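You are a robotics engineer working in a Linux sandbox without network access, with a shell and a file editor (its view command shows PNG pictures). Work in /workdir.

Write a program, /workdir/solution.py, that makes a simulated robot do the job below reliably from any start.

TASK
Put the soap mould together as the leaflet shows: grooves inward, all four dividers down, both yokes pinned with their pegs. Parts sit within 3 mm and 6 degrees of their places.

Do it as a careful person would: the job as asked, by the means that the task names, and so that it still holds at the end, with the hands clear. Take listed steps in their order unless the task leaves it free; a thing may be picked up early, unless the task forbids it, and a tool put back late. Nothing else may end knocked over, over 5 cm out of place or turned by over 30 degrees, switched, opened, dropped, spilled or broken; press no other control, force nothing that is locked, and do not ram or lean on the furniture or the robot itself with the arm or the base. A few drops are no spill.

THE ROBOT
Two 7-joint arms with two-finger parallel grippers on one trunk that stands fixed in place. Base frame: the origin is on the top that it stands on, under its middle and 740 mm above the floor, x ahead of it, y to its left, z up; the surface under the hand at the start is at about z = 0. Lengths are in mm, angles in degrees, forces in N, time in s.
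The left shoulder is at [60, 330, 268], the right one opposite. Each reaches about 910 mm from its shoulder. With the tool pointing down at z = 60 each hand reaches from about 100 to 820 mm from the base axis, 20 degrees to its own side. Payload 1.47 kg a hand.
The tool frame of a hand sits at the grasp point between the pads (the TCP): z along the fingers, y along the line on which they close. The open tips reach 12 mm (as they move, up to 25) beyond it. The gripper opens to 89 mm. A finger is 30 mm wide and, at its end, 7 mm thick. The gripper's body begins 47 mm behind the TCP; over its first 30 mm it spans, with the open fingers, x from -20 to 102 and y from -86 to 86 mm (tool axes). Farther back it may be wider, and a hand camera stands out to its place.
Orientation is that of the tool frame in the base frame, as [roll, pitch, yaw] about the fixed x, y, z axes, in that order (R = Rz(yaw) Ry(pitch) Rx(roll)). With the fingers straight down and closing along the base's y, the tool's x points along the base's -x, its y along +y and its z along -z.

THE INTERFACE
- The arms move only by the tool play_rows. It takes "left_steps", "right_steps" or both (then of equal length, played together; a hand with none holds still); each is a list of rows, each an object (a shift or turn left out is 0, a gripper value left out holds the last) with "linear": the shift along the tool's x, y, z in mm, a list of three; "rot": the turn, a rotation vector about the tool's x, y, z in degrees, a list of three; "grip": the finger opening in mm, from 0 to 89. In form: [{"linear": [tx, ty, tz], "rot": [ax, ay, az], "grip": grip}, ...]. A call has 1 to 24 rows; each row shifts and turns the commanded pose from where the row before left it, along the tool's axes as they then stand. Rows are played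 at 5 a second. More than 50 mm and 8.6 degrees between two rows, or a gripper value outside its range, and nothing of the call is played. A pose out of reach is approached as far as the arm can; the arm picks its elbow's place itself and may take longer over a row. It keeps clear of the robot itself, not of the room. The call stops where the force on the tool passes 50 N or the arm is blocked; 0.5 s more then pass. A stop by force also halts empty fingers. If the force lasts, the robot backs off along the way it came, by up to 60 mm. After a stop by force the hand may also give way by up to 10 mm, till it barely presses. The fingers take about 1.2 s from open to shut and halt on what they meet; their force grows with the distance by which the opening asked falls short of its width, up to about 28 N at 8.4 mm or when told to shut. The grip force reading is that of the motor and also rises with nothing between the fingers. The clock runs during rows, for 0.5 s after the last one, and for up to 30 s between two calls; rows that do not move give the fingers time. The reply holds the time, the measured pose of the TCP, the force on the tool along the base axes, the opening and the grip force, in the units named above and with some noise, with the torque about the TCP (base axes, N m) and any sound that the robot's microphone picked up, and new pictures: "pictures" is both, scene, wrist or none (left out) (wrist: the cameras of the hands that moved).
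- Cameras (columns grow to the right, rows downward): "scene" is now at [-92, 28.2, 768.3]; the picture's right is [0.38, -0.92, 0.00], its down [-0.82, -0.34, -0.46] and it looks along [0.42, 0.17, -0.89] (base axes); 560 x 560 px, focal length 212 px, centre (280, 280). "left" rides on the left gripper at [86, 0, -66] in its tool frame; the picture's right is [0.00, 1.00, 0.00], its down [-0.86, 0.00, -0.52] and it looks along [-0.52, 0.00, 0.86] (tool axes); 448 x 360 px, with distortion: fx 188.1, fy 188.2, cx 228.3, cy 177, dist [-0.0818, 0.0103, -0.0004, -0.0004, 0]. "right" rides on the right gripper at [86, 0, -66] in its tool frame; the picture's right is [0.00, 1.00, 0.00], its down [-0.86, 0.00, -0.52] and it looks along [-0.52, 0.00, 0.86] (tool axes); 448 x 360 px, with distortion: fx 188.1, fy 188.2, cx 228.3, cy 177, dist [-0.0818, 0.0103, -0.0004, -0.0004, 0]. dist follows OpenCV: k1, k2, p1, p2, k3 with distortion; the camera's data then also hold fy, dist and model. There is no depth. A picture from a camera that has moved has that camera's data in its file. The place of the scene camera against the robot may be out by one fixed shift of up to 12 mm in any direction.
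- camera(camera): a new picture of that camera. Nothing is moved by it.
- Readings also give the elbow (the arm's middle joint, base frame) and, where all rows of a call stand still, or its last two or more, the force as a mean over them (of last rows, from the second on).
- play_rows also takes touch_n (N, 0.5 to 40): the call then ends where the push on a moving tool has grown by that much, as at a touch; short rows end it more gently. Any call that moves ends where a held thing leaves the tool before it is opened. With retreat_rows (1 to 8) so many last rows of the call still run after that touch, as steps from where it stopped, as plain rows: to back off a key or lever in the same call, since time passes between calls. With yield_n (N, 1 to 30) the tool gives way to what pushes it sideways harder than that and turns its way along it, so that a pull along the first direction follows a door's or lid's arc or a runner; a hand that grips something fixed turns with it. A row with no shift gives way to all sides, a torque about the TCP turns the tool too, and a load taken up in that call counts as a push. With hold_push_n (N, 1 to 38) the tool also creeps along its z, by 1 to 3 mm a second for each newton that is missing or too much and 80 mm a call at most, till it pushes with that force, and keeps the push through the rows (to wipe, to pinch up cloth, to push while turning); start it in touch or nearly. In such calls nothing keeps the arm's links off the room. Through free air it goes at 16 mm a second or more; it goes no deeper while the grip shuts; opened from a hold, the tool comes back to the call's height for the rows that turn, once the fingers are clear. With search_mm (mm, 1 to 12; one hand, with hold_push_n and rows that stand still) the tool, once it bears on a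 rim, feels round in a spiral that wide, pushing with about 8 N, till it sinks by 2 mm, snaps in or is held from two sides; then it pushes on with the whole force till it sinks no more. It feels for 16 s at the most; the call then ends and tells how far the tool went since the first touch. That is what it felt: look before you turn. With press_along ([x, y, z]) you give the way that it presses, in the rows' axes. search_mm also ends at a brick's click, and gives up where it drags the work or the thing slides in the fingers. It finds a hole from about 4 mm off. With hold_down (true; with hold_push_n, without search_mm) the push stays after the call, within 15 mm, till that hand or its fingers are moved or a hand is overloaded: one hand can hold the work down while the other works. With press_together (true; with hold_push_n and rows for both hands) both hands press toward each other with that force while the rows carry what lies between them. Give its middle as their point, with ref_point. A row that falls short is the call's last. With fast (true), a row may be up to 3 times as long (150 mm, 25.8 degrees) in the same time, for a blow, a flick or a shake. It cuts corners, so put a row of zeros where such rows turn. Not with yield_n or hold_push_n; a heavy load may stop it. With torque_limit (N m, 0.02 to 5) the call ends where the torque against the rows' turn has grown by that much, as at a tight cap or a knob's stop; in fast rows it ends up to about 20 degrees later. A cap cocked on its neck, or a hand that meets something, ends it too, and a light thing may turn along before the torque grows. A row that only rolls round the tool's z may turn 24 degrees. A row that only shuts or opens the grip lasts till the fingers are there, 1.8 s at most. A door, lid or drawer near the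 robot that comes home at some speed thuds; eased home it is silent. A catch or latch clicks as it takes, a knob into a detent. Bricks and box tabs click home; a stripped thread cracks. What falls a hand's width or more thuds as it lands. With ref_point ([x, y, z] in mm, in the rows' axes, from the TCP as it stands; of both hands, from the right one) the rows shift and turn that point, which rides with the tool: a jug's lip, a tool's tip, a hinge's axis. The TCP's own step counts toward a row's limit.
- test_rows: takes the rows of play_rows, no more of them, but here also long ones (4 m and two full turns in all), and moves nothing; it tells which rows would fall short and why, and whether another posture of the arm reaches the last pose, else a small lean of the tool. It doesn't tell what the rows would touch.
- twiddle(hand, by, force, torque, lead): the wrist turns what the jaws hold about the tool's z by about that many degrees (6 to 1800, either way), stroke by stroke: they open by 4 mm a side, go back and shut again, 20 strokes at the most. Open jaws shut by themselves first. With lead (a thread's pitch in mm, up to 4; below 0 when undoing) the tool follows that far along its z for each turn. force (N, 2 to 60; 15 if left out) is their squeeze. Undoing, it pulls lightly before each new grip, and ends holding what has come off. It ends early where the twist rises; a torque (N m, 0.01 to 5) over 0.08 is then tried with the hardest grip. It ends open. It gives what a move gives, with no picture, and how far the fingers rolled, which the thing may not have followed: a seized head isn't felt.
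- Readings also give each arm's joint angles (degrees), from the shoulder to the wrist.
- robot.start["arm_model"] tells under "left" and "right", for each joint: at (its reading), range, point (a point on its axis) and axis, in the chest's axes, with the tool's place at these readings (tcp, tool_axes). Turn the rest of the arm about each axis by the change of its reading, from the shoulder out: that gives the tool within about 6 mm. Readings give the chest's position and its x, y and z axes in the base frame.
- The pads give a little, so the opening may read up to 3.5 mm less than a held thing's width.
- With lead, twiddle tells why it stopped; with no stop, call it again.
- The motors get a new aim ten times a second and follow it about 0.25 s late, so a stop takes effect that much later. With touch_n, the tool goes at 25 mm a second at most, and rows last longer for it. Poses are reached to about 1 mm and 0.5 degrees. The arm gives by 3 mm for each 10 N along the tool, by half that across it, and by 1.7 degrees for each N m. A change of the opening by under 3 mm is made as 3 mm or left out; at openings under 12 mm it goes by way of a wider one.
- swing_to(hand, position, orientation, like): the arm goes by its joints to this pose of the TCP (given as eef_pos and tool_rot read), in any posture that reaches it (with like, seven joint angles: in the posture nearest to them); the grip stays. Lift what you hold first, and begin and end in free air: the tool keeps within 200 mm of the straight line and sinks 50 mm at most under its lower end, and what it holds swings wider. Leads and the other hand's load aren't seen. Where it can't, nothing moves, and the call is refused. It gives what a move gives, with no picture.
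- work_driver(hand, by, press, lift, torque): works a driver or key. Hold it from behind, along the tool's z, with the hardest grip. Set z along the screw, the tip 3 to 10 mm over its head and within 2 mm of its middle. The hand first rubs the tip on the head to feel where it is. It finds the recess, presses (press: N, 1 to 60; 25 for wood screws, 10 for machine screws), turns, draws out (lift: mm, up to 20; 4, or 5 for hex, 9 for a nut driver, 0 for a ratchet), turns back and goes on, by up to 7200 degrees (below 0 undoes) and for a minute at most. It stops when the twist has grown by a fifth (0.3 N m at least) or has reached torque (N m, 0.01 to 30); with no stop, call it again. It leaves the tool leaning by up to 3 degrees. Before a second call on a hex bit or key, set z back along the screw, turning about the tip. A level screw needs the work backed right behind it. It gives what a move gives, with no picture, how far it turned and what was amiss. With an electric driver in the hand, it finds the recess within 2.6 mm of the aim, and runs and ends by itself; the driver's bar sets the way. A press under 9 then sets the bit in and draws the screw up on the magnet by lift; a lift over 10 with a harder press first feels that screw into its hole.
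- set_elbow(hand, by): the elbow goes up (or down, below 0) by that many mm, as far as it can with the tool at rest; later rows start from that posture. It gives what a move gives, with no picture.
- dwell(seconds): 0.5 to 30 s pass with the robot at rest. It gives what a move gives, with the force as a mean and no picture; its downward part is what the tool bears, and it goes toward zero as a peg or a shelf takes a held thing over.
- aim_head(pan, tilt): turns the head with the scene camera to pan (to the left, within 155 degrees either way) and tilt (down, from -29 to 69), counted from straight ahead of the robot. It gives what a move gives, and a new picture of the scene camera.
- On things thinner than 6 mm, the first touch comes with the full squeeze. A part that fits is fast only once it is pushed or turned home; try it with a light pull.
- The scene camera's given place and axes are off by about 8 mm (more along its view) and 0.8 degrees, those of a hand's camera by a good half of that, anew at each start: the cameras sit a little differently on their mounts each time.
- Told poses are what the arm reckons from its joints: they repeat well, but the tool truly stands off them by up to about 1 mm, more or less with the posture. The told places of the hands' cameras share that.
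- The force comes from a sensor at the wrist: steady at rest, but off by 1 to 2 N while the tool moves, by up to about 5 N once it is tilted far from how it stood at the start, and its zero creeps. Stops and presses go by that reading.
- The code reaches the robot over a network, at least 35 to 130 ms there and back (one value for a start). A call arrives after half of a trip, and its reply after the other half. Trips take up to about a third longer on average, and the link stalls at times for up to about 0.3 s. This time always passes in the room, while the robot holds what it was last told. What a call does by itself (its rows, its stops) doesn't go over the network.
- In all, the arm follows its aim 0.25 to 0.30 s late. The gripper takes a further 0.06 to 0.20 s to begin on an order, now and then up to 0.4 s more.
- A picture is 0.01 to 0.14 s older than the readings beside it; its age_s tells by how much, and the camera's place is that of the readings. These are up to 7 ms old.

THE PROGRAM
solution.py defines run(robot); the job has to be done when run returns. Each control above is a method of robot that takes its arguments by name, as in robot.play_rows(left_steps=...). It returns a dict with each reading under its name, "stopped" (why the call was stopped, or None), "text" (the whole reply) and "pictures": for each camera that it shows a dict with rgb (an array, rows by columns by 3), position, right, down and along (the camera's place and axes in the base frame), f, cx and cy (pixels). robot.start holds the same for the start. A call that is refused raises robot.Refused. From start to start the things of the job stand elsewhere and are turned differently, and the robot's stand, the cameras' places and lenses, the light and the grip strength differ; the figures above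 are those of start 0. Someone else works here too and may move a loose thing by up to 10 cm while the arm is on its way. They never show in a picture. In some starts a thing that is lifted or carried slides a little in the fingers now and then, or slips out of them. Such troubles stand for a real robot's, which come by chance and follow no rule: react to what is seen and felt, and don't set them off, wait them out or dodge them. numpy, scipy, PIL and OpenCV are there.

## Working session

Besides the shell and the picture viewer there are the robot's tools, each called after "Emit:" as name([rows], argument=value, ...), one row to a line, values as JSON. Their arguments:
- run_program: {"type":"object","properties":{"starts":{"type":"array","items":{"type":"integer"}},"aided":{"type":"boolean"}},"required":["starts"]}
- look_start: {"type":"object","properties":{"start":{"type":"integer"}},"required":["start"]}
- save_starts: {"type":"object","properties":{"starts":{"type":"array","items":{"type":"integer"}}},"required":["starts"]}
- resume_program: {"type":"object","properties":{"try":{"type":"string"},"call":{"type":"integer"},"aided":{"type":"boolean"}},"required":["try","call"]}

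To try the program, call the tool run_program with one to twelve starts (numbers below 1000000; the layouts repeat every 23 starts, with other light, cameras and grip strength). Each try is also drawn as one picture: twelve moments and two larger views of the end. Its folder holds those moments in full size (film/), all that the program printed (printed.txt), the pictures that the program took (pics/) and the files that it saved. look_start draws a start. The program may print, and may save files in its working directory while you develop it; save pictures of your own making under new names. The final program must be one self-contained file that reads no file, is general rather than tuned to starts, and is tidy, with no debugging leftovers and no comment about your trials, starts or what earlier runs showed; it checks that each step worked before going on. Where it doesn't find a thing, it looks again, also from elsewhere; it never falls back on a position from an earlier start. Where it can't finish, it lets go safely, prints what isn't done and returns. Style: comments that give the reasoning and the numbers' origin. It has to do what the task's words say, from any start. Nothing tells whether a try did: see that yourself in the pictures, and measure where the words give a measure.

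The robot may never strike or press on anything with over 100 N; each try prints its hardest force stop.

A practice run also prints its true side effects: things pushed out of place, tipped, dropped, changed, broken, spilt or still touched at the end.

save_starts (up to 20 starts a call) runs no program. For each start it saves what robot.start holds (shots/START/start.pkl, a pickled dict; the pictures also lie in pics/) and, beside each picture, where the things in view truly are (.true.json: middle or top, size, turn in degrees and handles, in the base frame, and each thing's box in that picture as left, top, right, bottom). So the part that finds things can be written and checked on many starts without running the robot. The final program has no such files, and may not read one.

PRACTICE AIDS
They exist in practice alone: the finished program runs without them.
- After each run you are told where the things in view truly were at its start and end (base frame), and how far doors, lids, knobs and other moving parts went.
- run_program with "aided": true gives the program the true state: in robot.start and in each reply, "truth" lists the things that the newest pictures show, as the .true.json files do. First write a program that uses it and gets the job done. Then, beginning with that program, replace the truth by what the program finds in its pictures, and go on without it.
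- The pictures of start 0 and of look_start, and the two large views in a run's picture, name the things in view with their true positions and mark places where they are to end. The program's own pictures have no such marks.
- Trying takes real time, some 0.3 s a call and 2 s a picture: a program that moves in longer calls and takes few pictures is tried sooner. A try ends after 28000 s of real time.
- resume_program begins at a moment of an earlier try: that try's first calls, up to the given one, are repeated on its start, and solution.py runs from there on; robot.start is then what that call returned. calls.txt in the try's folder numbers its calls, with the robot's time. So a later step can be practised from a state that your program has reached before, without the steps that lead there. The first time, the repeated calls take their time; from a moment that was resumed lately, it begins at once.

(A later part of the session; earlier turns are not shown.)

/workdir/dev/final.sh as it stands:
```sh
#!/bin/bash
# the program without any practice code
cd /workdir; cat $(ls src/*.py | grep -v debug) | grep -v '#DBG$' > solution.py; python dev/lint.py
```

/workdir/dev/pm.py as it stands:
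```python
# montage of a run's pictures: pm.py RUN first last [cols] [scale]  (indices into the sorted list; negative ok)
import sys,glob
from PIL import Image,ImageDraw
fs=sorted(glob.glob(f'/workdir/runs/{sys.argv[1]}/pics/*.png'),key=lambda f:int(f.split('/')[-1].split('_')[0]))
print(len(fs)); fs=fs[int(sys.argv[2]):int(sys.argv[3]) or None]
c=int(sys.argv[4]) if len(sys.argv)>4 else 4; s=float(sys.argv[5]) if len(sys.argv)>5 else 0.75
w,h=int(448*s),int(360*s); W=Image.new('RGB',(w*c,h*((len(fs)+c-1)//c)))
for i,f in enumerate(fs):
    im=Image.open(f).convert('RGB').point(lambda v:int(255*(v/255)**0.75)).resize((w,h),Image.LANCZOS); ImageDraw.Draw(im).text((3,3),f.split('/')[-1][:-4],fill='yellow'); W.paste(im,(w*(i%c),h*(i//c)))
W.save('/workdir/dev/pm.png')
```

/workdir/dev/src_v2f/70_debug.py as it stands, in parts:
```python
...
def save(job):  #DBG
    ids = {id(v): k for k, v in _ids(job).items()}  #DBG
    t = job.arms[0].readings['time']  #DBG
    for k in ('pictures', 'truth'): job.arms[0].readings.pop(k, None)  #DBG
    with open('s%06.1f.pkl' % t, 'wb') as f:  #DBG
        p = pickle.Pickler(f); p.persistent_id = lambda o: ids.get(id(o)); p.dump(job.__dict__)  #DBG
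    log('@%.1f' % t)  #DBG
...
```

View /workdir/dev/pm.png

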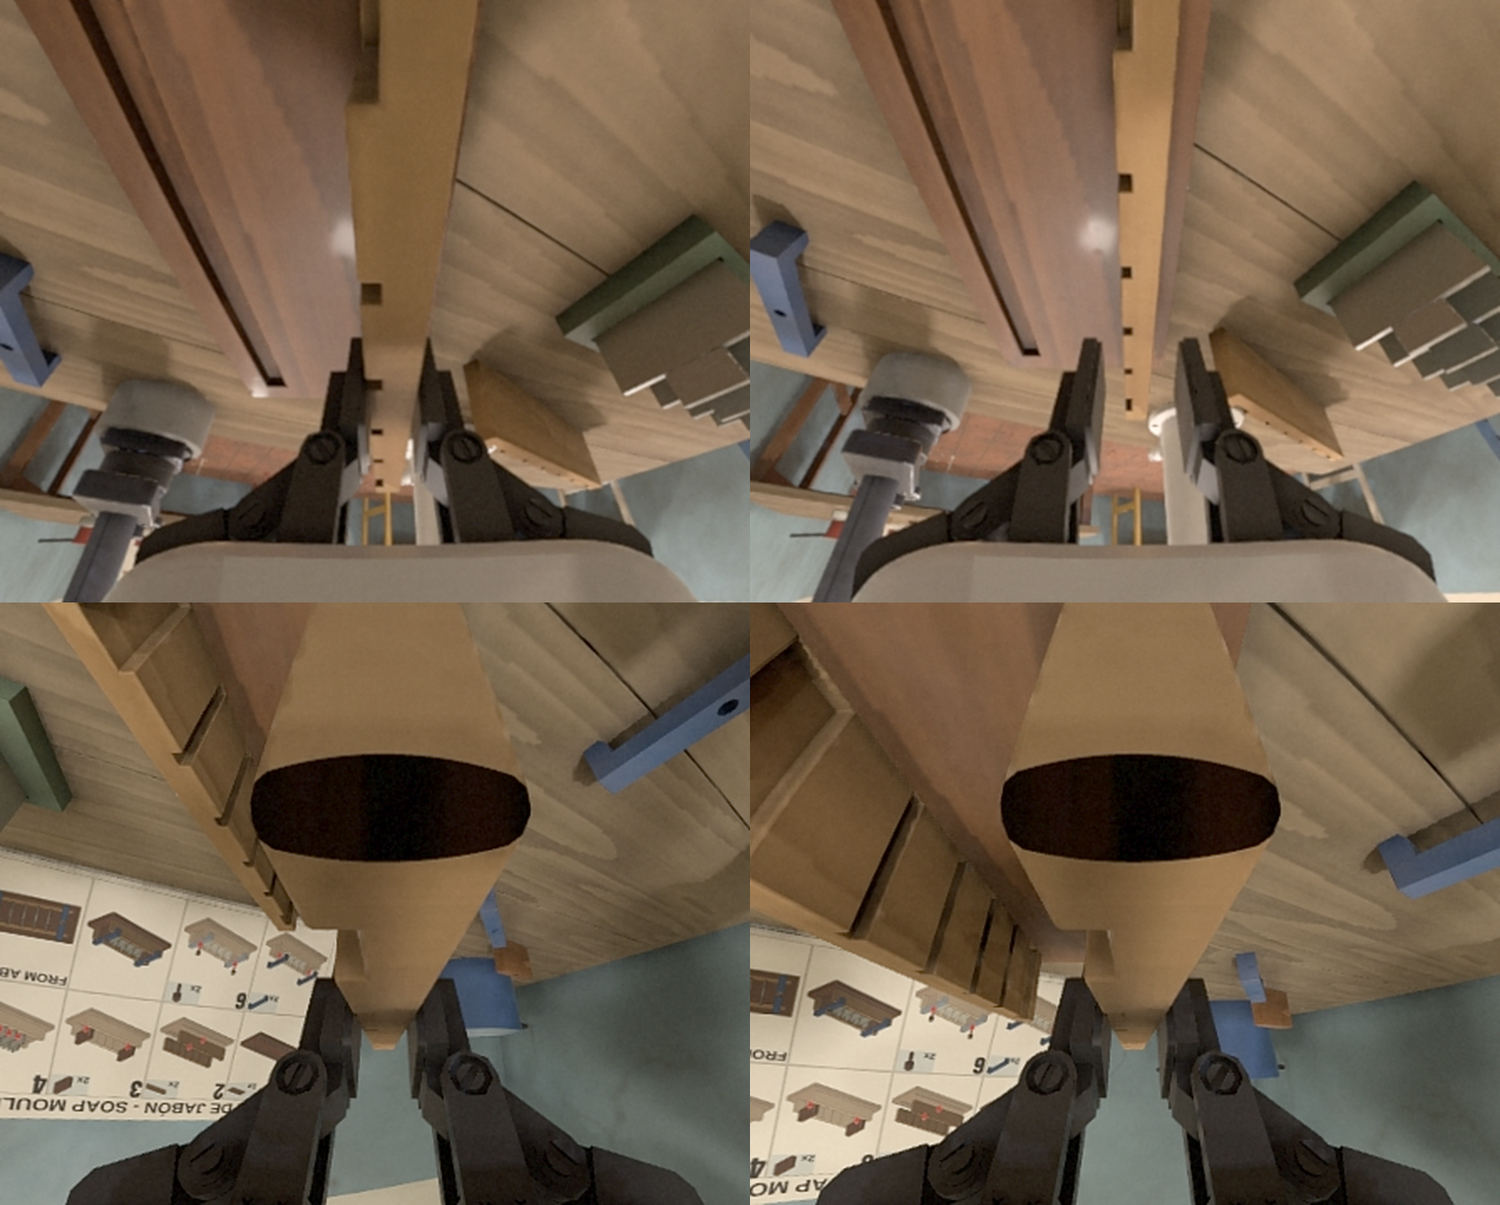

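```bash
cd /workdir && cat > dev/probe.py <<'E'
def run(robot):
    r = robot.start
    for k in ('left_eef_pos', 'left_tool_rot', 'right_eef_pos', 'right_tool_rot', 'left_ft_force', 'right_ft_force', 'stopped'):
        print(k, r.get(k))
    seen = []
    for cam in ('scene', 'left', 'right'):
        for t in robot.camera(camera=cam).get('truth', []):
            s = (t['name'], t['centre'], t['yaw'], t['tilt'], t['foot_top_z'])
            if s not in seen and ('side' in s[0] or 'base' in s[0]):
                seen.append(s); print(s)
E
cp dev/probe.py solution.py
```

```text
(no output)
```

Emit:
resume_program(try="038_start309", call=83, aided=true)

```text
start 309: the program ran to its end; ended at 177 s after 3 calls; force stops 0; side effects: mould side is still touched; picture: runs/039_start309/film.png
truly, at the start (base frame, mm): mould base middle [275.0, -64.0, 10.0], turned -150.0 degrees; grooved side middle [235.0, 240.0, 33.0], turned 90.0 degrees; end block middle [493.0, 151.0, 28.0], turned -68.0 degrees; blue yoke middle [106.0, 104.0, 15.0], turned -92.0 degrees; locking peg middle [444.0, -331.0, 25.0], turned -132.0 degrees; grooved side middle [189.0, -350.0, 33.0], turned -106.0 degrees; end block middle [461.0, 341.0, 28.0], turned -9.0 degrees; blue yoke middle [387.0, 220.0, 15.0], turned -37.0 degrees; locking peg middle [392.0, -614.0, 25.0], turned 75.0 degrees; divider middle [350.0, -264.0, 42.0], turned -89.0 degrees; divider middle [351.0, -314.0, 42.0], turned -89.0 degrees; divider middle [352.0, -364.0, 42.0], turned -89.0 degrees; divider middle [353.0, -414.0, 42.0], turned -89.0 degrees; leaflet middle [625.0, -146.0, 133.0], turned -91.0 degrees; divider holder middle [352.0, -369.0, 9.0], turned -89.0 degrees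; soap pot middle [630.0, 390.0, 65.0], turned -82.0 degrees
truly, at the end (base frame, mm): mould base middle [270.0, -64.0, 10.0], turned -151.0 degrees; grooved side middle [292.0, -104.0, 44.0], turned -151.0 degrees; end block middle [493.0, 151.0, 28.0], turned -68.0 degrees; blue yoke middle [106.0, 104.0, 15.0], turned -92.0 degrees; locking peg middle [444.0, -331.0, 25.0], turned -132.0 degrees; grooved side middle [248.0, -25.0, 64.0], turned 29.0 degrees; end block middle [461.0, 341.0, 28.0], turned -9.0 degrees; blue yoke middle [387.0, 220.0, 15.0], turned -37.0 degrees; divider middle [350.0, -264.0, 42.0], turned -89.0 degrees; divider middle [351.0, -314.0, 42.0], turned -89.0 degrees; divider middle [352.0, -364.0, 42.0], turned -89.0 degrees; divider middle [353.0, -414.0, 42.0], turned -89.0 degrees; divider holder middle [352.0, -369.0, 9.0], turned -89.0 degrees; soap pot middle [630.0, 390.0, 65.0], turned -82.0 degrees; leaflet middle [625.0, -146.0, 133.0], turned -91.0 degrees
left_eef_pos [464.7, 476.8, 400.3]
left_tool_rot [-180.0, -0.1, 20.0]
right_eef_pos [209.5, -45.9, 99.6]
right_tool_rot [-179.9, 30.2, -150.8]
left_ft_force [-0.3, -0.2, 0.2]
right_ft_force [1.0, 0.2, -1.8]
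stopped None
('mould base', [270.0, -64.0, 10.0], -151.0, 0, [0.0, 20.0])
('grooved side', [292.0, -104.0, 44.0], -151.0, 0, [11.0, 77.0])
('grooved side', [248.0, -25.0, 64.0], 29.0, 0, [31.0, 97.0])
```

Emit:
resume_program(try="038_start309", call=87, aided=true)

```text
start 309: the program ran to its end; ended at 186 s after 3 calls; force stops 0; side effects: mould side is still touched; picture: runs/040_start309/film.png
truly, at the start (base frame, mm): mould base middle [275.0, -64.0, 10.0], turned -150.0 degrees; grooved side middle [235.0, 240.0, 33.0], turned 90.0 degrees; end block middle [493.0, 151.0, 28.0], turned -68.0 degrees; blue yoke middle [106.0, 104.0, 15.0], turned -92.0 degrees; locking peg middle [444.0, -331.0, 25.0], turned -132.0 degrees; grooved side middle [189.0, -350.0, 33.0], turned -106.0 degrees; end block middle [461.0, 341.0, 28.0], turned -9.0 degrees; blue yoke middle [387.0, 220.0, 15.0], turned -37.0 degrees; locking peg middle [392.0, -614.0, 25.0], turned 75.0 degrees; divider middle [350.0, -264.0, 42.0], turned -89.0 degrees; divider middle [351.0, -314.0, 42.0], turned -89.0 degrees; divider middle [352.0, -364.0, 42.0], turned -89.0 degrees; divider middle [353.0, -414.0, 42.0], turned -89.0 degrees; leaflet middle [625.0, -146.0, 133.0], turned -91.0 degrees; divider holder middle [352.0, -369.0, 9.0], turned -89.0 degrees; soap pot middle [630.0, 390.0, 65.0], turned -82.0 degrees
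truly, at the end (base frame, mm): mould base middle [271.0, -65.0, 10.0], turned -151.0 degrees; grooved side middle [293.0, -105.0, 44.0], turned -150.0 degrees; end block middle [493.0, 151.0, 28.0], turned -68.0 degrees; blue yoke middle [106.0, 104.0, 15.0], turned -92.0 degrees; locking peg middle [444.0, -331.0, 25.0], turned -132.0 degrees; grooved side middle [250.0, -25.0, 53.0], turned 29.0 degrees; end block middle [461.0, 341.0, 28.0], turned -9.0 degrees; blue yoke middle [387.0, 220.0, 15.0], turned -37.0 degrees; divider middle [350.0, -264.0, 42.0], turned -89.0 degrees; divider middle [351.0, -314.0, 42.0], turned -89.0 degrees; divider middle [352.0, -364.0, 42.0], turned -89.0 degrees; divider middle [353.0, -414.0, 42.0], turned -89.0 degrees; divider holder middle [352.0, -369.0, 9.0], turned -89.0 degrees; soap pot middle [630.0, 390.0, 65.0], turned -82.0 degrees; leaflet middle [625.0, -146.0, 133.0], turned -91.0 degrees
left_eef_pos [464.5, 476.7, 400.5]
left_tool_rot [180.0, -0.1, 20.0]
right_eef_pos [210.8, -47.3, 86.4]
right_tool_rot [179.8, 33.1, -150.7]
left_ft_force [-0.2, 0.0, 0.0]
right_ft_force [1.0, 0.7, -1.7]
stopped None
('mould base', [271.0, -65.0, 10.0], -151.0, 0, [0.0, 20.0])
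('grooved side', [293.0, -105.0, 44.0], -150.0, 0, [11.0, 77.0])
('grooved side', [250.0, -25.0, 53.0], 29.0, 3, [14.0, 93.0])
('grooved side', [250.0, -25.0, 53.0], 29.0, 3, [14.0, 92.0])
```

Emit:
resume_program(try="038_start309", call=91, aided=true)

```text
start 309: the program ran to its end; ended at 193 s after 3 calls; force stops 0; side effects: mould side is still touched; picture: runs/041_start309/film.png
truly, at the start (base frame, mm): mould base middle [275.0, -64.0, 10.0], turned -150.0 degrees; grooved side middle [235.0, 240.0, 33.0], turned 90.0 degrees; end block middle [493.0, 151.0, 28.0], turned -68.0 degrees; blue yoke middle [106.0, 104.0, 15.0], turned -92.0 degrees; locking peg middle [444.0, -331.0, 25.0], turned -132.0 degrees; grooved side middle [189.0, -350.0, 33.0], turned -106.0 degrees; end block middle [461.0, 341.0, 28.0], turned -9.0 degrees; blue yoke middle [387.0, 220.0, 15.0], turned -37.0 degrees; locking peg middle [392.0, -614.0, 25.0], turned 75.0 degrees; divider middle [350.0, -264.0, 42.0], turned -89.0 degrees; divider middle [351.0, -314.0, 42.0], turned -89.0 degrees; divider middle [352.0, -364.0, 42.0], turned -89.0 degrees; divider middle [353.0, -414.0, 42.0], turned -89.0 degrees; leaflet middle [625.0, -146.0, 133.0], turned -91.0 degrees; divider holder middle [352.0, -369.0, 9.0], turned -89.0 degrees; soap pot middle [630.0, 390.0, 65.0], turned -82.0 degrees
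truly, at the end (base frame, mm): mould base middle [267.0, -66.0, 10.0], turned -150.0 degrees; grooved side middle [276.0, -83.0, 28.0], turned -150.0 degrees; end block middle [493.0, 151.0, 28.0], turned -68.0 degrees; blue yoke middle [106.0, 104.0, 15.0], turned -92.0 degrees; locking peg middle [444.0, -331.0, 25.0], turned -132.0 degrees; grooved side middle [244.0, -27.0, 44.0], turned 29.0 degrees; end block middle [461.0, 341.0, 28.0], turned -9.0 degrees; blue yoke middle [387.0, 220.0, 15.0], turned -37.0 degrees; divider middle [350.0, -264.0, 42.0], turned -89.0 degrees; divider middle [351.0, -314.0, 42.0], turned -89.0 degrees; divider middle [352.0, -364.0, 42.0], turned -89.0 degrees; divider middle [353.0, -414.0, 42.0], turned -89.0 degrees; divider holder middle [352.0, -369.0, 9.0], turned -89.0 degrees; soap pot middle [630.0, 390.0, 65.0], turned -82.0 degrees; leaflet middle [625.0, -146.0, 133.0], turned -91.0 degrees
left_eef_pos [464.5, 476.8, 400.5]
left_tool_rot [180.0, -0.1, 20.0]
right_eef_pos [205.8, -48.7, 79.6]
right_tool_rot [179.9, 30.2, -150.6]
left_ft_force [-0.1, 0.0, 0.2]
right_ft_force [2.2, 1.8, -1.4]
stopped stopped in row 5 (right hand): the force on the tool changed by as much as was asked; the commanded pose now lies on the row's line, as far along as the tool got
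('mould base', [267.0, -66.0, 10.0], -150.0, 0, [0.0, 20.0])
('grooved side', [276.0, -83.0, 28.0], -150.0, 90, [20.0, 36.0])
('grooved side', [244.0, -27.0, 44.0], 29.0, 0, [11.0, 77.0])
```

Emit:
resume_program(try="038_start309", call=89, aided=true)

```text
start 309: the program ran to its end; ended at 190 s after 3 calls; force stops 0; side effects: mould side is still touched; picture: runs/042_start309/film.png
truly, at the start (base frame, mm): mould base middle [275.0, -64.0, 10.0], turned -150.0 degrees; grooved side middle [235.0, 240.0, 33.0], turned 90.0 degrees; end block middle [493.0, 151.0, 28.0], turned -68.0 degrees; blue yoke middle [106.0, 104.0, 15.0], turned -92.0 degrees; locking peg middle [444.0, -331.0, 25.0], turned -132.0 degrees; grooved side middle [189.0, -350.0, 33.0], turned -106.0 degrees; end block middle [461.0, 341.0, 28.0], turned -9.0 degrees; blue yoke middle [387.0, 220.0, 15.0], turned -37.0 degrees; locking peg middle [392.0, -614.0, 25.0], turned 75.0 degrees; divider middle [350.0, -264.0, 42.0], turned -89.0 degrees; divider middle [351.0, -314.0, 42.0], turned -89.0 degrees; divider middle [352.0, -364.0, 42.0], turned -89.0 degrees; divider middle [353.0, -414.0, 42.0], turned -89.0 degrees; leaflet middle [625.0, -146.0, 133.0], turned -91.0 degrees; divider holder middle [352.0, -369.0, 9.0], turned -89.0 degrees; soap pot middle [630.0, 390.0, 65.0], turned -82.0 degrees
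truly, at the end (base frame, mm): mould base middle [267.0, -66.0, 10.0], turned -150.0 degrees; grooved side middle [276.0, -83.0, 28.0], turned -150.0 degrees; end block middle [493.0, 151.0, 28.0], turned -68.0 degrees; blue yoke middle [106.0, 104.0, 15.0], turned -92.0 degrees; locking peg middle [444.0, -331.0, 25.0], turned -132.0 degrees; grooved side middle [244.0, -27.0, 49.0], turned 29.0 degrees; end block middle [461.0, 341.0, 28.0], turned -9.0 degrees; blue yoke middle [387.0, 220.0, 15.0], turned -37.0 degrees; divider middle [350.0, -264.0, 42.0], turned -89.0 degrees; divider middle [351.0, -314.0, 42.0], turned -89.0 degrees; divider middle [352.0, -364.0, 42.0], turned -89.0 degrees; divider middle [353.0, -414.0, 42.0], turned -89.0 degrees; divider holder middle [352.0, -369.0, 9.0], turned -89.0 degrees; soap pot middle [630.0, 390.0, 65.0], turned -82.0 degrees; leaflet middle [625.0, -146.0, 133.0], turned -91.0 degrees
left_eef_pos [464.5, 476.7, 400.5]
left_tool_rot [180.0, -0.1, 20.0]
right_eef_pos [205.6, -49.1, 83.8]
right_tool_rot [179.8, 31.4, -150.8]
left_ft_force [-0.2, -0.2, 0.2]
right_ft_force [2.8, 1.6, -1.3]
stopped None
('mould base', [267.0, -66.0, 10.0], -150.0, 0, [0.0, 20.0])
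('grooved side', [276.0, -83.0, 28.0], -150.0, 90, [20.0, 36.0])
('grooved side', [244.0, -27.0, 49.0], 29.0, 1, [14.0, 84.0])
```

Emit:
resume_program(try="038_start309", call=88, aided=true)

```text
start 309: the program ran to its end; ended at 189 s after 3 calls; force stops 0; side effects: mould side is still touched; picture: runs/043_start309/film.png
truly, at the start (base frame, mm): mould base middle [275.0, -64.0, 10.0], turned -150.0 degrees; grooved side middle [235.0, 240.0, 33.0], turned 90.0 degrees; end block middle [493.0, 151.0, 28.0], turned -68.0 degrees; blue yoke middle [106.0, 104.0, 15.0], turned -92.0 degrees; locking peg middle [444.0, -331.0, 25.0], turned -132.0 degrees; grooved side middle [189.0, -350.0, 33.0], turned -106.0 degrees; end block middle [461.0, 341.0, 28.0], turned -9.0 degrees; blue yoke middle [387.0, 220.0, 15.0], turned -37.0 degrees; locking peg middle [392.0, -614.0, 25.0], turned 75.0 degrees; divider middle [350.0, -264.0, 42.0], turned -89.0 degrees; divider middle [351.0, -314.0, 42.0], turned -89.0 degrees; divider middle [352.0, -364.0, 42.0], turned -89.0 degrees; divider middle [353.0, -414.0, 42.0], turned -89.0 degrees; leaflet middle [625.0, -146.0, 133.0], turned -91.0 degrees; divider holder middle [352.0, -369.0, 9.0], turned -89.0 degrees; soap pot middle [630.0, 390.0, 65.0], turned -82.0 degrees
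truly, at the end (base frame, mm): mould base middle [268.0, -66.0, 10.0], turned -151.0 degrees; grooved side middle [277.0, -83.0, 28.0], turned -150.0 degrees; end block middle [493.0, 151.0, 28.0], turned -68.0 degrees; blue yoke middle [106.0, 104.0, 15.0], turned -92.0 degrees; locking peg middle [444.0, -331.0, 25.0], turned -132.0 degrees; grooved side middle [244.0, -27.0, 54.0], turned 29.0 degrees; end block middle [461.0, 341.0, 28.0], turned -9.0 degrees; blue yoke middle [387.0, 220.0, 15.0], turned -37.0 degrees; divider middle [350.0, -264.0, 42.0], turned -89.0 degrees; divider middle [351.0, -314.0, 42.0], turned -89.0 degrees; divider middle [352.0, -364.0, 42.0], turned -89.0 degrees; divider middle [353.0, -414.0, 42.0], turned -89.0 degrees; divider holder middle [352.0, -369.0, 9.0], turned -89.0 degrees; soap pot middle [630.0, 390.0, 65.0], turned -82.0 degrees; leaflet middle [625.0, -146.0, 133.0], turned -91.0 degrees
left_eef_pos [464.5, 476.7, 400.5]
left_tool_rot [180.0, -0.1, 20.0]
right_eef_pos [204.4, -49.8, 87.1]
right_tool_rot [179.8, 33.4, -150.7]
left_ft_force [-0.3, 0.0, 0.1]
right_ft_force [3.6, 1.4, -1.0]
stopped None
('mould base', [268.0, -66.0, 10.0], -151.0, 0, [0.0, 20.0])
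('grooved side', [277.0, -83.0, 28.0], -150.0, 90, [20.0, 36.0])
('grooved side', [244.0, -27.0, 54.0], 29.0, 3, [14.0, 94.0])
```

```bash
cd /workdir && ls runs/040_start309/pics runs/043_start309/pics | tail -22; python - <<'E'
from PIL import Image
import glob
W=Image.new('RGB',(1500,1200))
for j,r in enumerate(['040','043']):
    fs=sorted(glob.glob(f'runs/{r}_start309/pics/*.png'))
    sc=[f for f in fs if 'scene' in f][-1]; lf=[f for f in fs if 'right' in f][-1]
    im=Image.open(sc).convert('RGB'); print(sc,lf,im.size)
    W.paste(im.crop((230,170,430,330)).resize((750,600),Image.LANCZOS).point(lambda v:int(255*(v/255)**0.7)),(0,600*j))
    W.paste(Image.open(lf).convert('RGB').resize((750,600),Image.LANCZOS).point(lambda v:int(255*(v/255)**0.7)),(750,600*j))
W.save('dev/pm.png')
E
```

```text
runs/040_start309/pics:
110_scene.json
110_scene.png
111_left.json
111_left.png
112_right.json
112_right.png

runs/043_start309/pics:
112_scene.json
112_scene.png
113_left.json
113_left.png
114_right.json
114_right.png
runs/040_start309/pics/110_scene.png runs/040_start309/pics/112_right.png (560, 560)
runs/043_start309/pics/112_scene.png runs/043_start309/pics/114_right.png (560, 560)
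```

View /workdir/dev/pm.png

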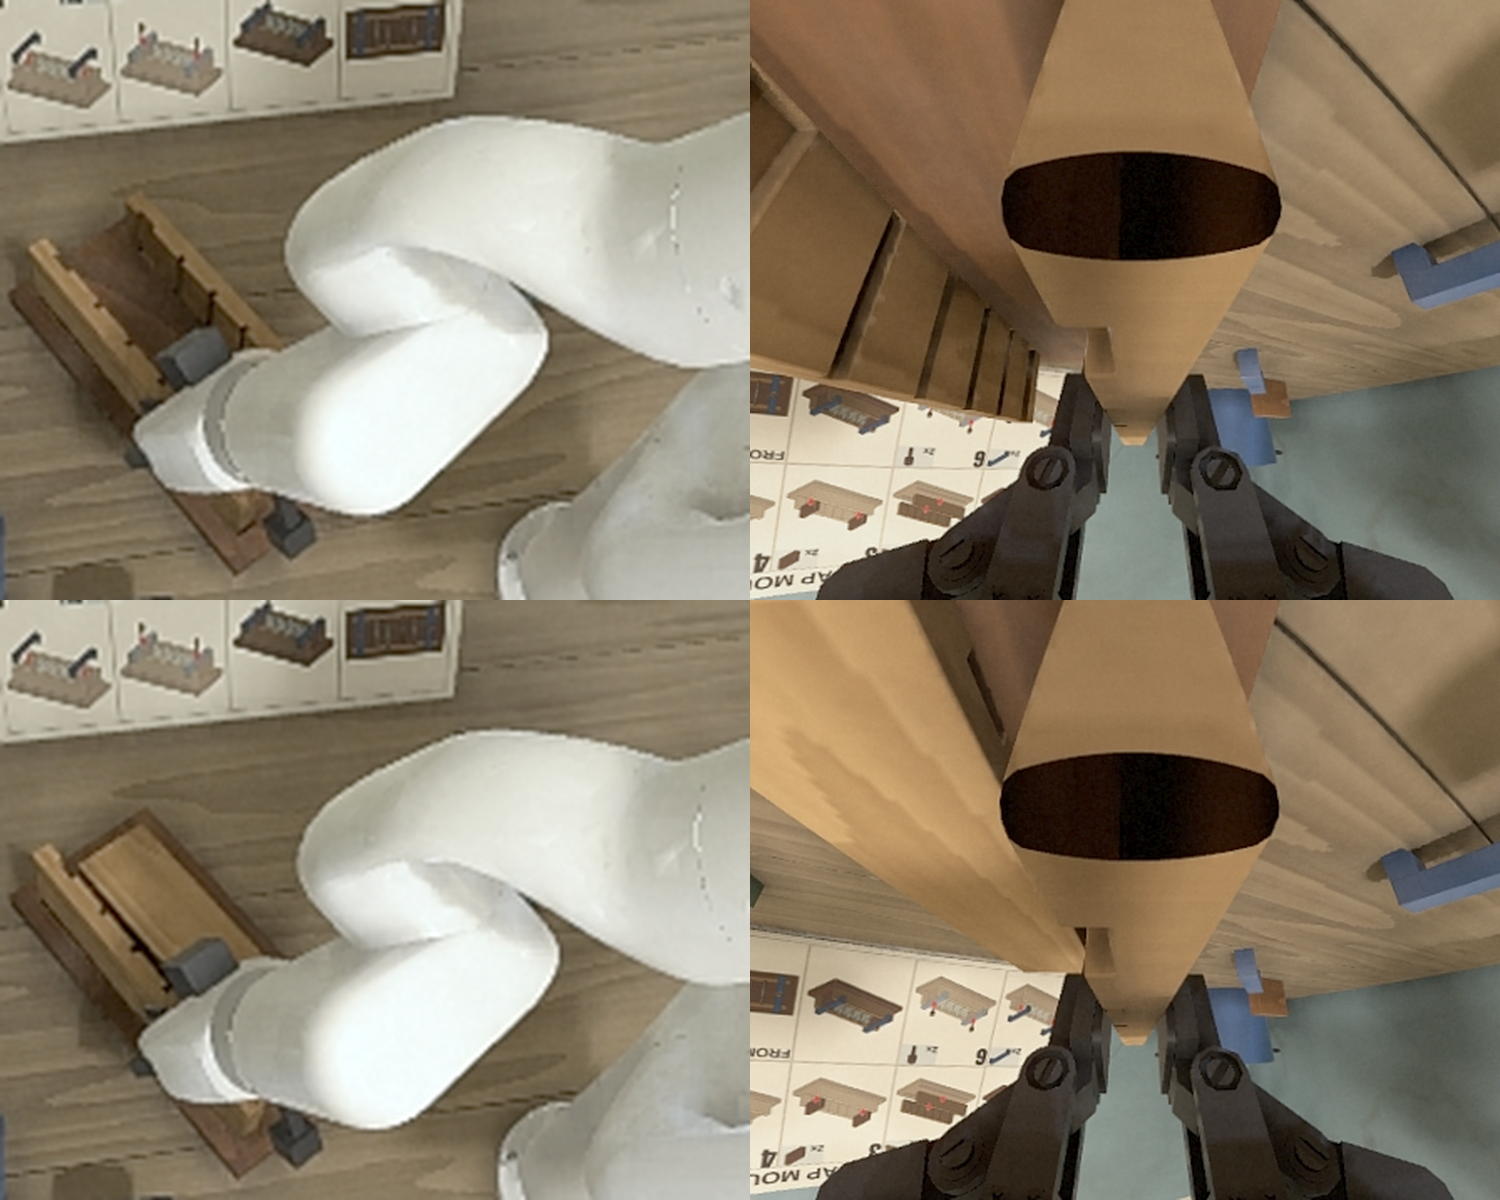

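```bash
cd /workdir && cat > solution.py <<'E'
import numpy as np
from scipy.spatial.transform import Rotation as Ro
def run(robot):
    r = robot.start
    R = Ro.from_euler('xyz', r['right_tool_rot'], degrees=True).as_matrix()
    d = R.T @ np.array([-0.871, -0.491, 0])
    for k in range(12):
        r = robot.play_rows(right_steps=[{'linear': d.tolist()}], touch_n=10, pictures='scene')
        print(k, r['right_eef_pos'], r['right_ft_force'], r['stopped'], [(t['centre'], t['yaw'], t['tilt']) for t in r['truth'] if 'side' in t['name'] or 'base' in t['name']])
E
```

```text
(no output)
```

Emit:
resume_program(try="038_start309", call=87, aided=true)

```text
start 309: the program ran to its end; ended at 196 s after 12 calls; force stops 0; side effects: mould side is still touched; picture: runs/044_start309/film.png
truly, at the start (base frame, mm): mould base middle [275.0, -64.0, 10.0], turned -150.0 degrees; grooved side middle [235.0, 240.0, 33.0], turned 90.0 degrees; end block middle [493.0, 151.0, 28.0], turned -68.0 degrees; blue yoke middle [106.0, 104.0, 15.0], turned -92.0 degrees; locking peg middle [444.0, -331.0, 25.0], turned -132.0 degrees; grooved side middle [189.0, -350.0, 33.0], turned -106.0 degrees; end block middle [461.0, 341.0, 28.0], turned -9.0 degrees; blue yoke middle [387.0, 220.0, 15.0], turned -37.0 degrees; locking peg middle [392.0, -614.0, 25.0], turned 75.0 degrees; divider middle [350.0, -264.0, 42.0], turned -89.0 degrees; divider middle [351.0, -314.0, 42.0], turned -89.0 degrees; divider middle [352.0, -364.0, 42.0], turned -89.0 degrees; divider middle [353.0, -414.0, 42.0], turned -89.0 degrees; leaflet middle [625.0, -146.0, 133.0], turned -91.0 degrees; divider holder middle [352.0, -369.0, 9.0], turned -89.0 degrees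; soap pot middle [630.0, 390.0, 65.0], turned -82.0 degrees
truly, at the end (base frame, mm): mould base middle [265.0, -67.0, 10.0], turned -150.0 degrees; grooved side middle [287.0, -107.0, 44.0], turned -150.0 degrees; end block middle [493.0, 151.0, 28.0], turned -68.0 degrees; blue yoke middle [106.0, 104.0, 15.0], turned -92.0 degrees; locking peg middle [444.0, -331.0, 25.0], turned -132.0 degrees; grooved side middle [241.0, -30.0, 54.0], turned 30.0 degrees; end block middle [461.0, 341.0, 28.0], turned -9.0 degrees; blue yoke middle [387.0, 220.0, 15.0], turned -37.0 degrees; divider middle [350.0, -264.0, 42.0], turned -89.0 degrees; divider middle [351.0, -314.0, 42.0], turned -89.0 degrees; divider middle [352.0, -364.0, 42.0], turned -89.0 degrees; divider middle [353.0, -414.0, 42.0], turned -89.0 degrees; divider holder middle [352.0, -369.0, 9.0], turned -89.0 degrees; soap pot middle [630.0, 390.0, 65.0], turned -82.0 degrees; leaflet middle [625.0, -146.0, 133.0], turned -91.0 degrees
0 [209.7, -47.4, 86.2] [1.5, -0.1, -1.7] None [([271.0, -65.0, 10.0], -151.0, 0), ([293.0, -105.0, 44.0], -150.0, 0), ([249.0, -25.0, 53.0], 29.0, 3)]
1 [209.2, -48.5, 86.2] [1.0, 0.2, -1.6] None [([271.0, -65.0, 10.0], -151.0, 0), ([293.0, -105.0, 44.0], -150.0, 0), ([249.0, -26.0, 53.0], 29.0, 3)]
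2 [208.5, -48.0, 85.7] [1.1, 0.4, -1.9] None [([271.0, -65.0, 10.0], -151.0, 0), ([293.0, -105.0, 44.0], -150.0, 0), ([248.0, -25.0, 52.0], 29.0, 3)]
3 [207.4, -49.0, 86.7] [1.4, 0.4, -2.0] None [([271.0, -65.0, 10.0], -151.0, 0), ([293.0, -105.0, 44.0], -150.0, 0), ([247.0, -27.0, 54.0], 29.0, 3)]
4 [206.9, -48.6, 86.9] [3.2, 0.8, -1.9] None [([271.0, -65.0, 10.0], -151.0, 0), ([293.0, -105.0, 44.0], -150.0, 0), ([246.0, -26.0, 54.0], 29.0, 3)]
5 [206.3, -49.5, 87.4] [3.4, 1.7, -1.6] None [([270.0, -65.0, 10.0], -150.0, 0), ([292.0, -105.0, 44.0], -150.0, 0), ([246.0, -27.0, 54.0], 29.0, 3)]
6 [206.2, -49.5, 87.3] [4.5, 2.0, -0.1] None [([270.0, -65.0, 10.0], -150.0, 0), ([292.0, -105.0, 44.0], -150.0, 0), ([246.0, -27.0, 54.0], 29.0, 3)]
7 [204.5, -50.9, 86.6] [3.6, 1.6, -1.7] None [([268.0, -66.0, 10.0], -150.0, 0), ([290.0, -106.0, 44.0], -150.0, 0), ([244.0, -28.0, 54.0], 29.0, 3)]
8 [203.5, -51.5, 86.9] [3.5, 1.7, -1.7] None [([267.0, -66.0, 10.0], -150.0, 0), ([290.0, -106.0, 44.0], -150.0, 0), ([243.0, -28.0, 54.0], 29.0, 3)]
9 [203.2, -51.5, 86.5] [3.6, 1.7, -0.7] None [([267.0, -67.0, 10.0], -150.0, 0), ([289.0, -106.0, 44.0], -150.0, 0), ([243.0, -29.0, 54.0], 29.0, 3)]
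10 [202.3, -52.1, 87.1] [3.8, 1.8, -2.0] None [([266.0, -67.0, 10.0], -150.0, 0), ([288.0, -107.0, 44.0], -150.0, 0), ([242.0, -29.0, 54.0], 30.0, 3)]
11 [201.1, -52.6, 87.1] [3.3, 2.0, -2.0] None [([265.0, -67.0, 10.0], -150.0, 0), ([287.0, -107.0, 44.0], -150.0, 0), ([241.0, -30.0, 54.0], 30.0, 3)]
```

```bash
cd /workdir && bash dev/final.sh >/dev/null; python dev/pm.py 038_start300 -6 0 3 0.9; cp dev/pm.png dev/pm2.png;  python dev/pm.py 038_start311 -16 0 4 0.7
```

```text
60
167
```

View /workdir/dev/pm2.png

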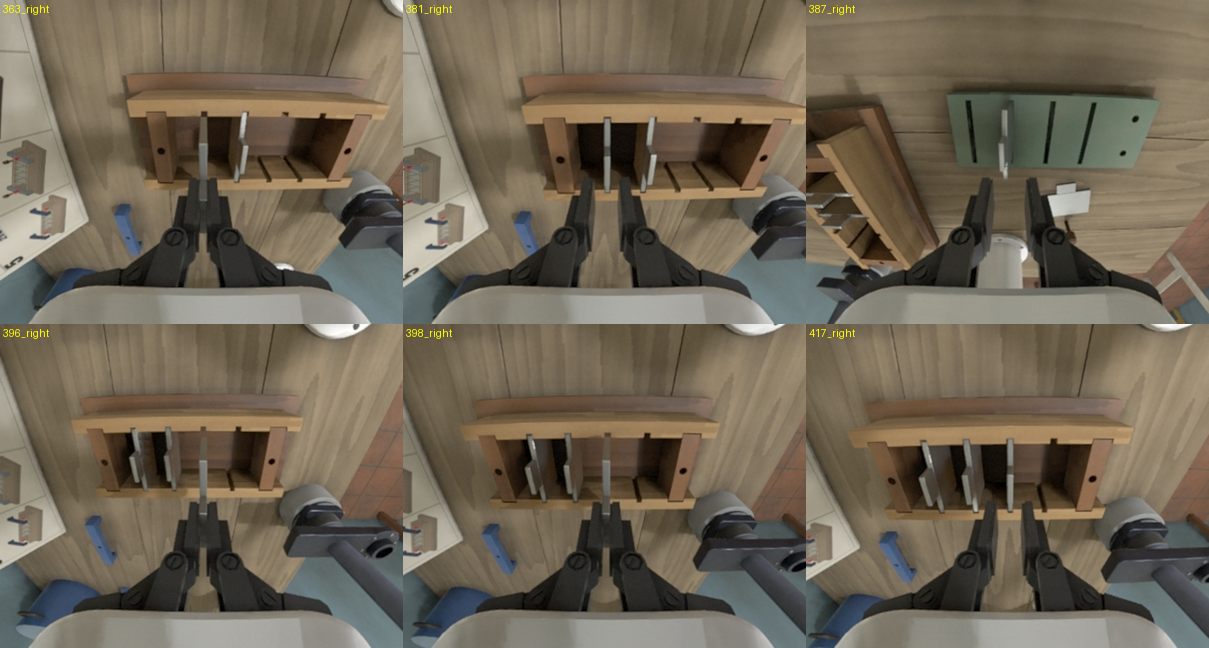

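View /workdir/dev/pm.png

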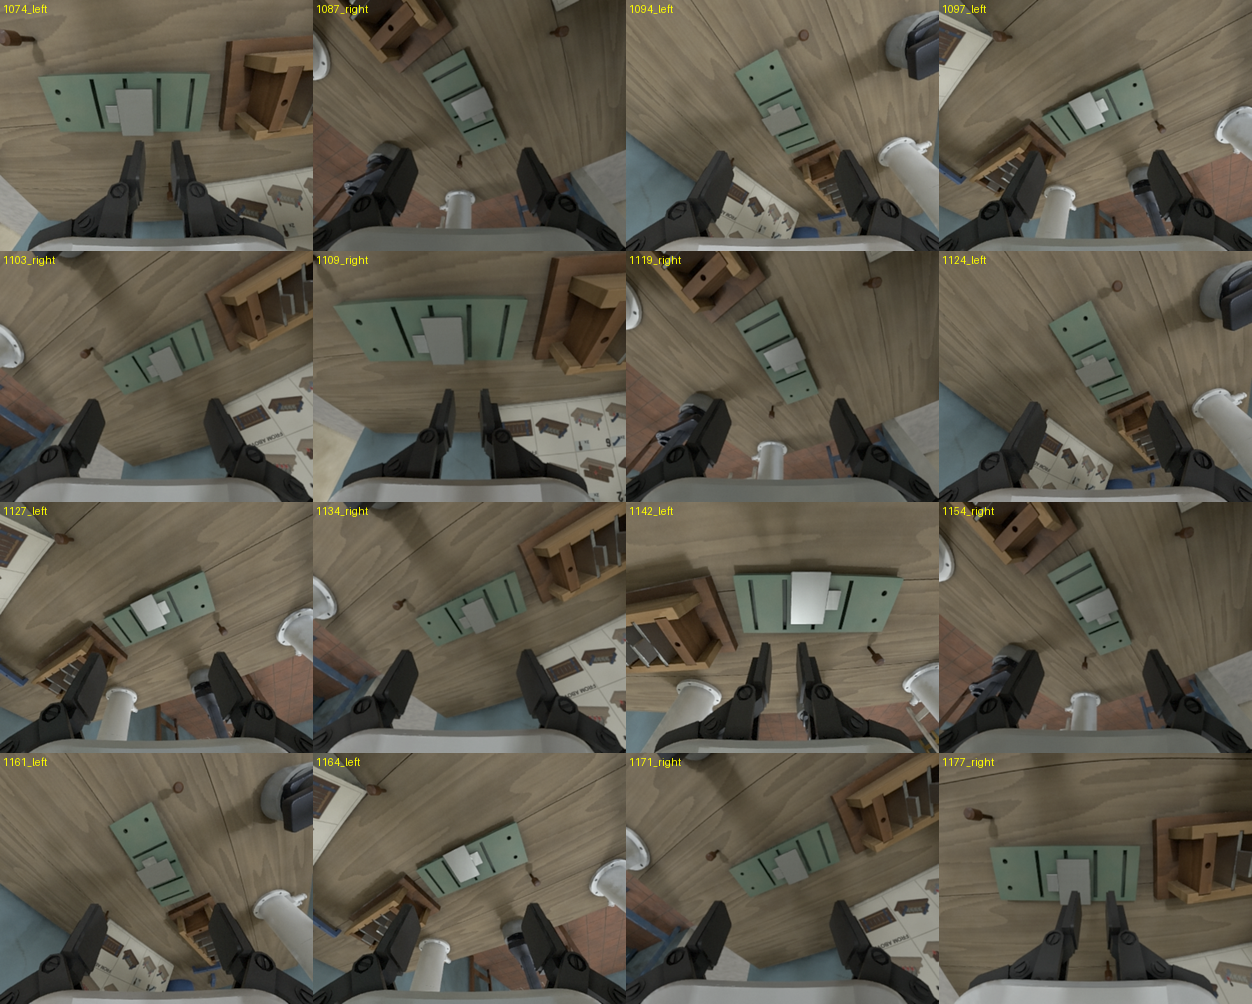

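```bash
cd /workdir; ls; ls src dev | head -150; wc -l src/*
```

```text
dev
pics
runs
shots
solution.py
src
start0
tab.py
dev:
A.pkl
a.png
b.png
ba0.py
ba1.py
build.sh
c.png
cal.pkl
cam0.py
col.py
det.py
dr.sh
e1.py
e2.py
e3.py
e4.py
e5.py
e6.py
ed.py
ends1.txt
ends2.txt
env.py
final.sh
fing.py
k.py
kk.py
last.py
lay.py
lay0.png
lay1.png
lg.sh
lib0.py
lint.py
log.txt
m113.png
m113b.png
miss.png
miss.py
mont.py
plan.py
plan2.out
plan2.py
pm.png
pm.py
pm2.png
probe.py
rec_new.out
rec_old.out
resume.sh
sm.sh
solution_23of23.py
src_v1
src_v2a
src_v2b
src_v2c
src_v2d
src_v2e
src_v2f
t_9.py
t_9b.py
t_9c.py
t_arm.py
t_ax.py
t_blk.py
t_cal.py
t_cal2.py
t_clear.py
t_div.py
t_div2.py
t_drop.py
t_find.py
t_fur.py
t_fur2.py
t_fur3.py
t_gr.py
t_gr2.py
t_hand.py
t_hand2.py
t_m.py
t_mk.py
t_mv.py
t_peg.py
t_pos.py
t_rec.py
t_seat.py
t_self.py
t_sh.py
t_survey.py
t_track.py
t_why.py
t_x.py
take.out
tru.py
v1.py
verify.py
x_clear.py
x_drop.py
x_mast.py
x_move.py
x_one.py
x_until.py
x_win.py

src:
10_geometry.py
15_consts.py
20_shapes.py
30_fit.py
35_find.py
40_arm.py
50_bench.py
55_grasps.py
60_job.py
65_plan.py
70_debug.py
   105 src/10_geometry.py
    38 src/15_consts.py
   131 src/20_shapes.py
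   363 src/30_fit.py
   367 src/35_find.py
   203 src/40_arm.py
   262 src/50_bench.py
   134 src/55_grasps.py
   277 src/60_job.py
   236 src/65_plan.py
    44 src/70_debug.py
  2160 total
```

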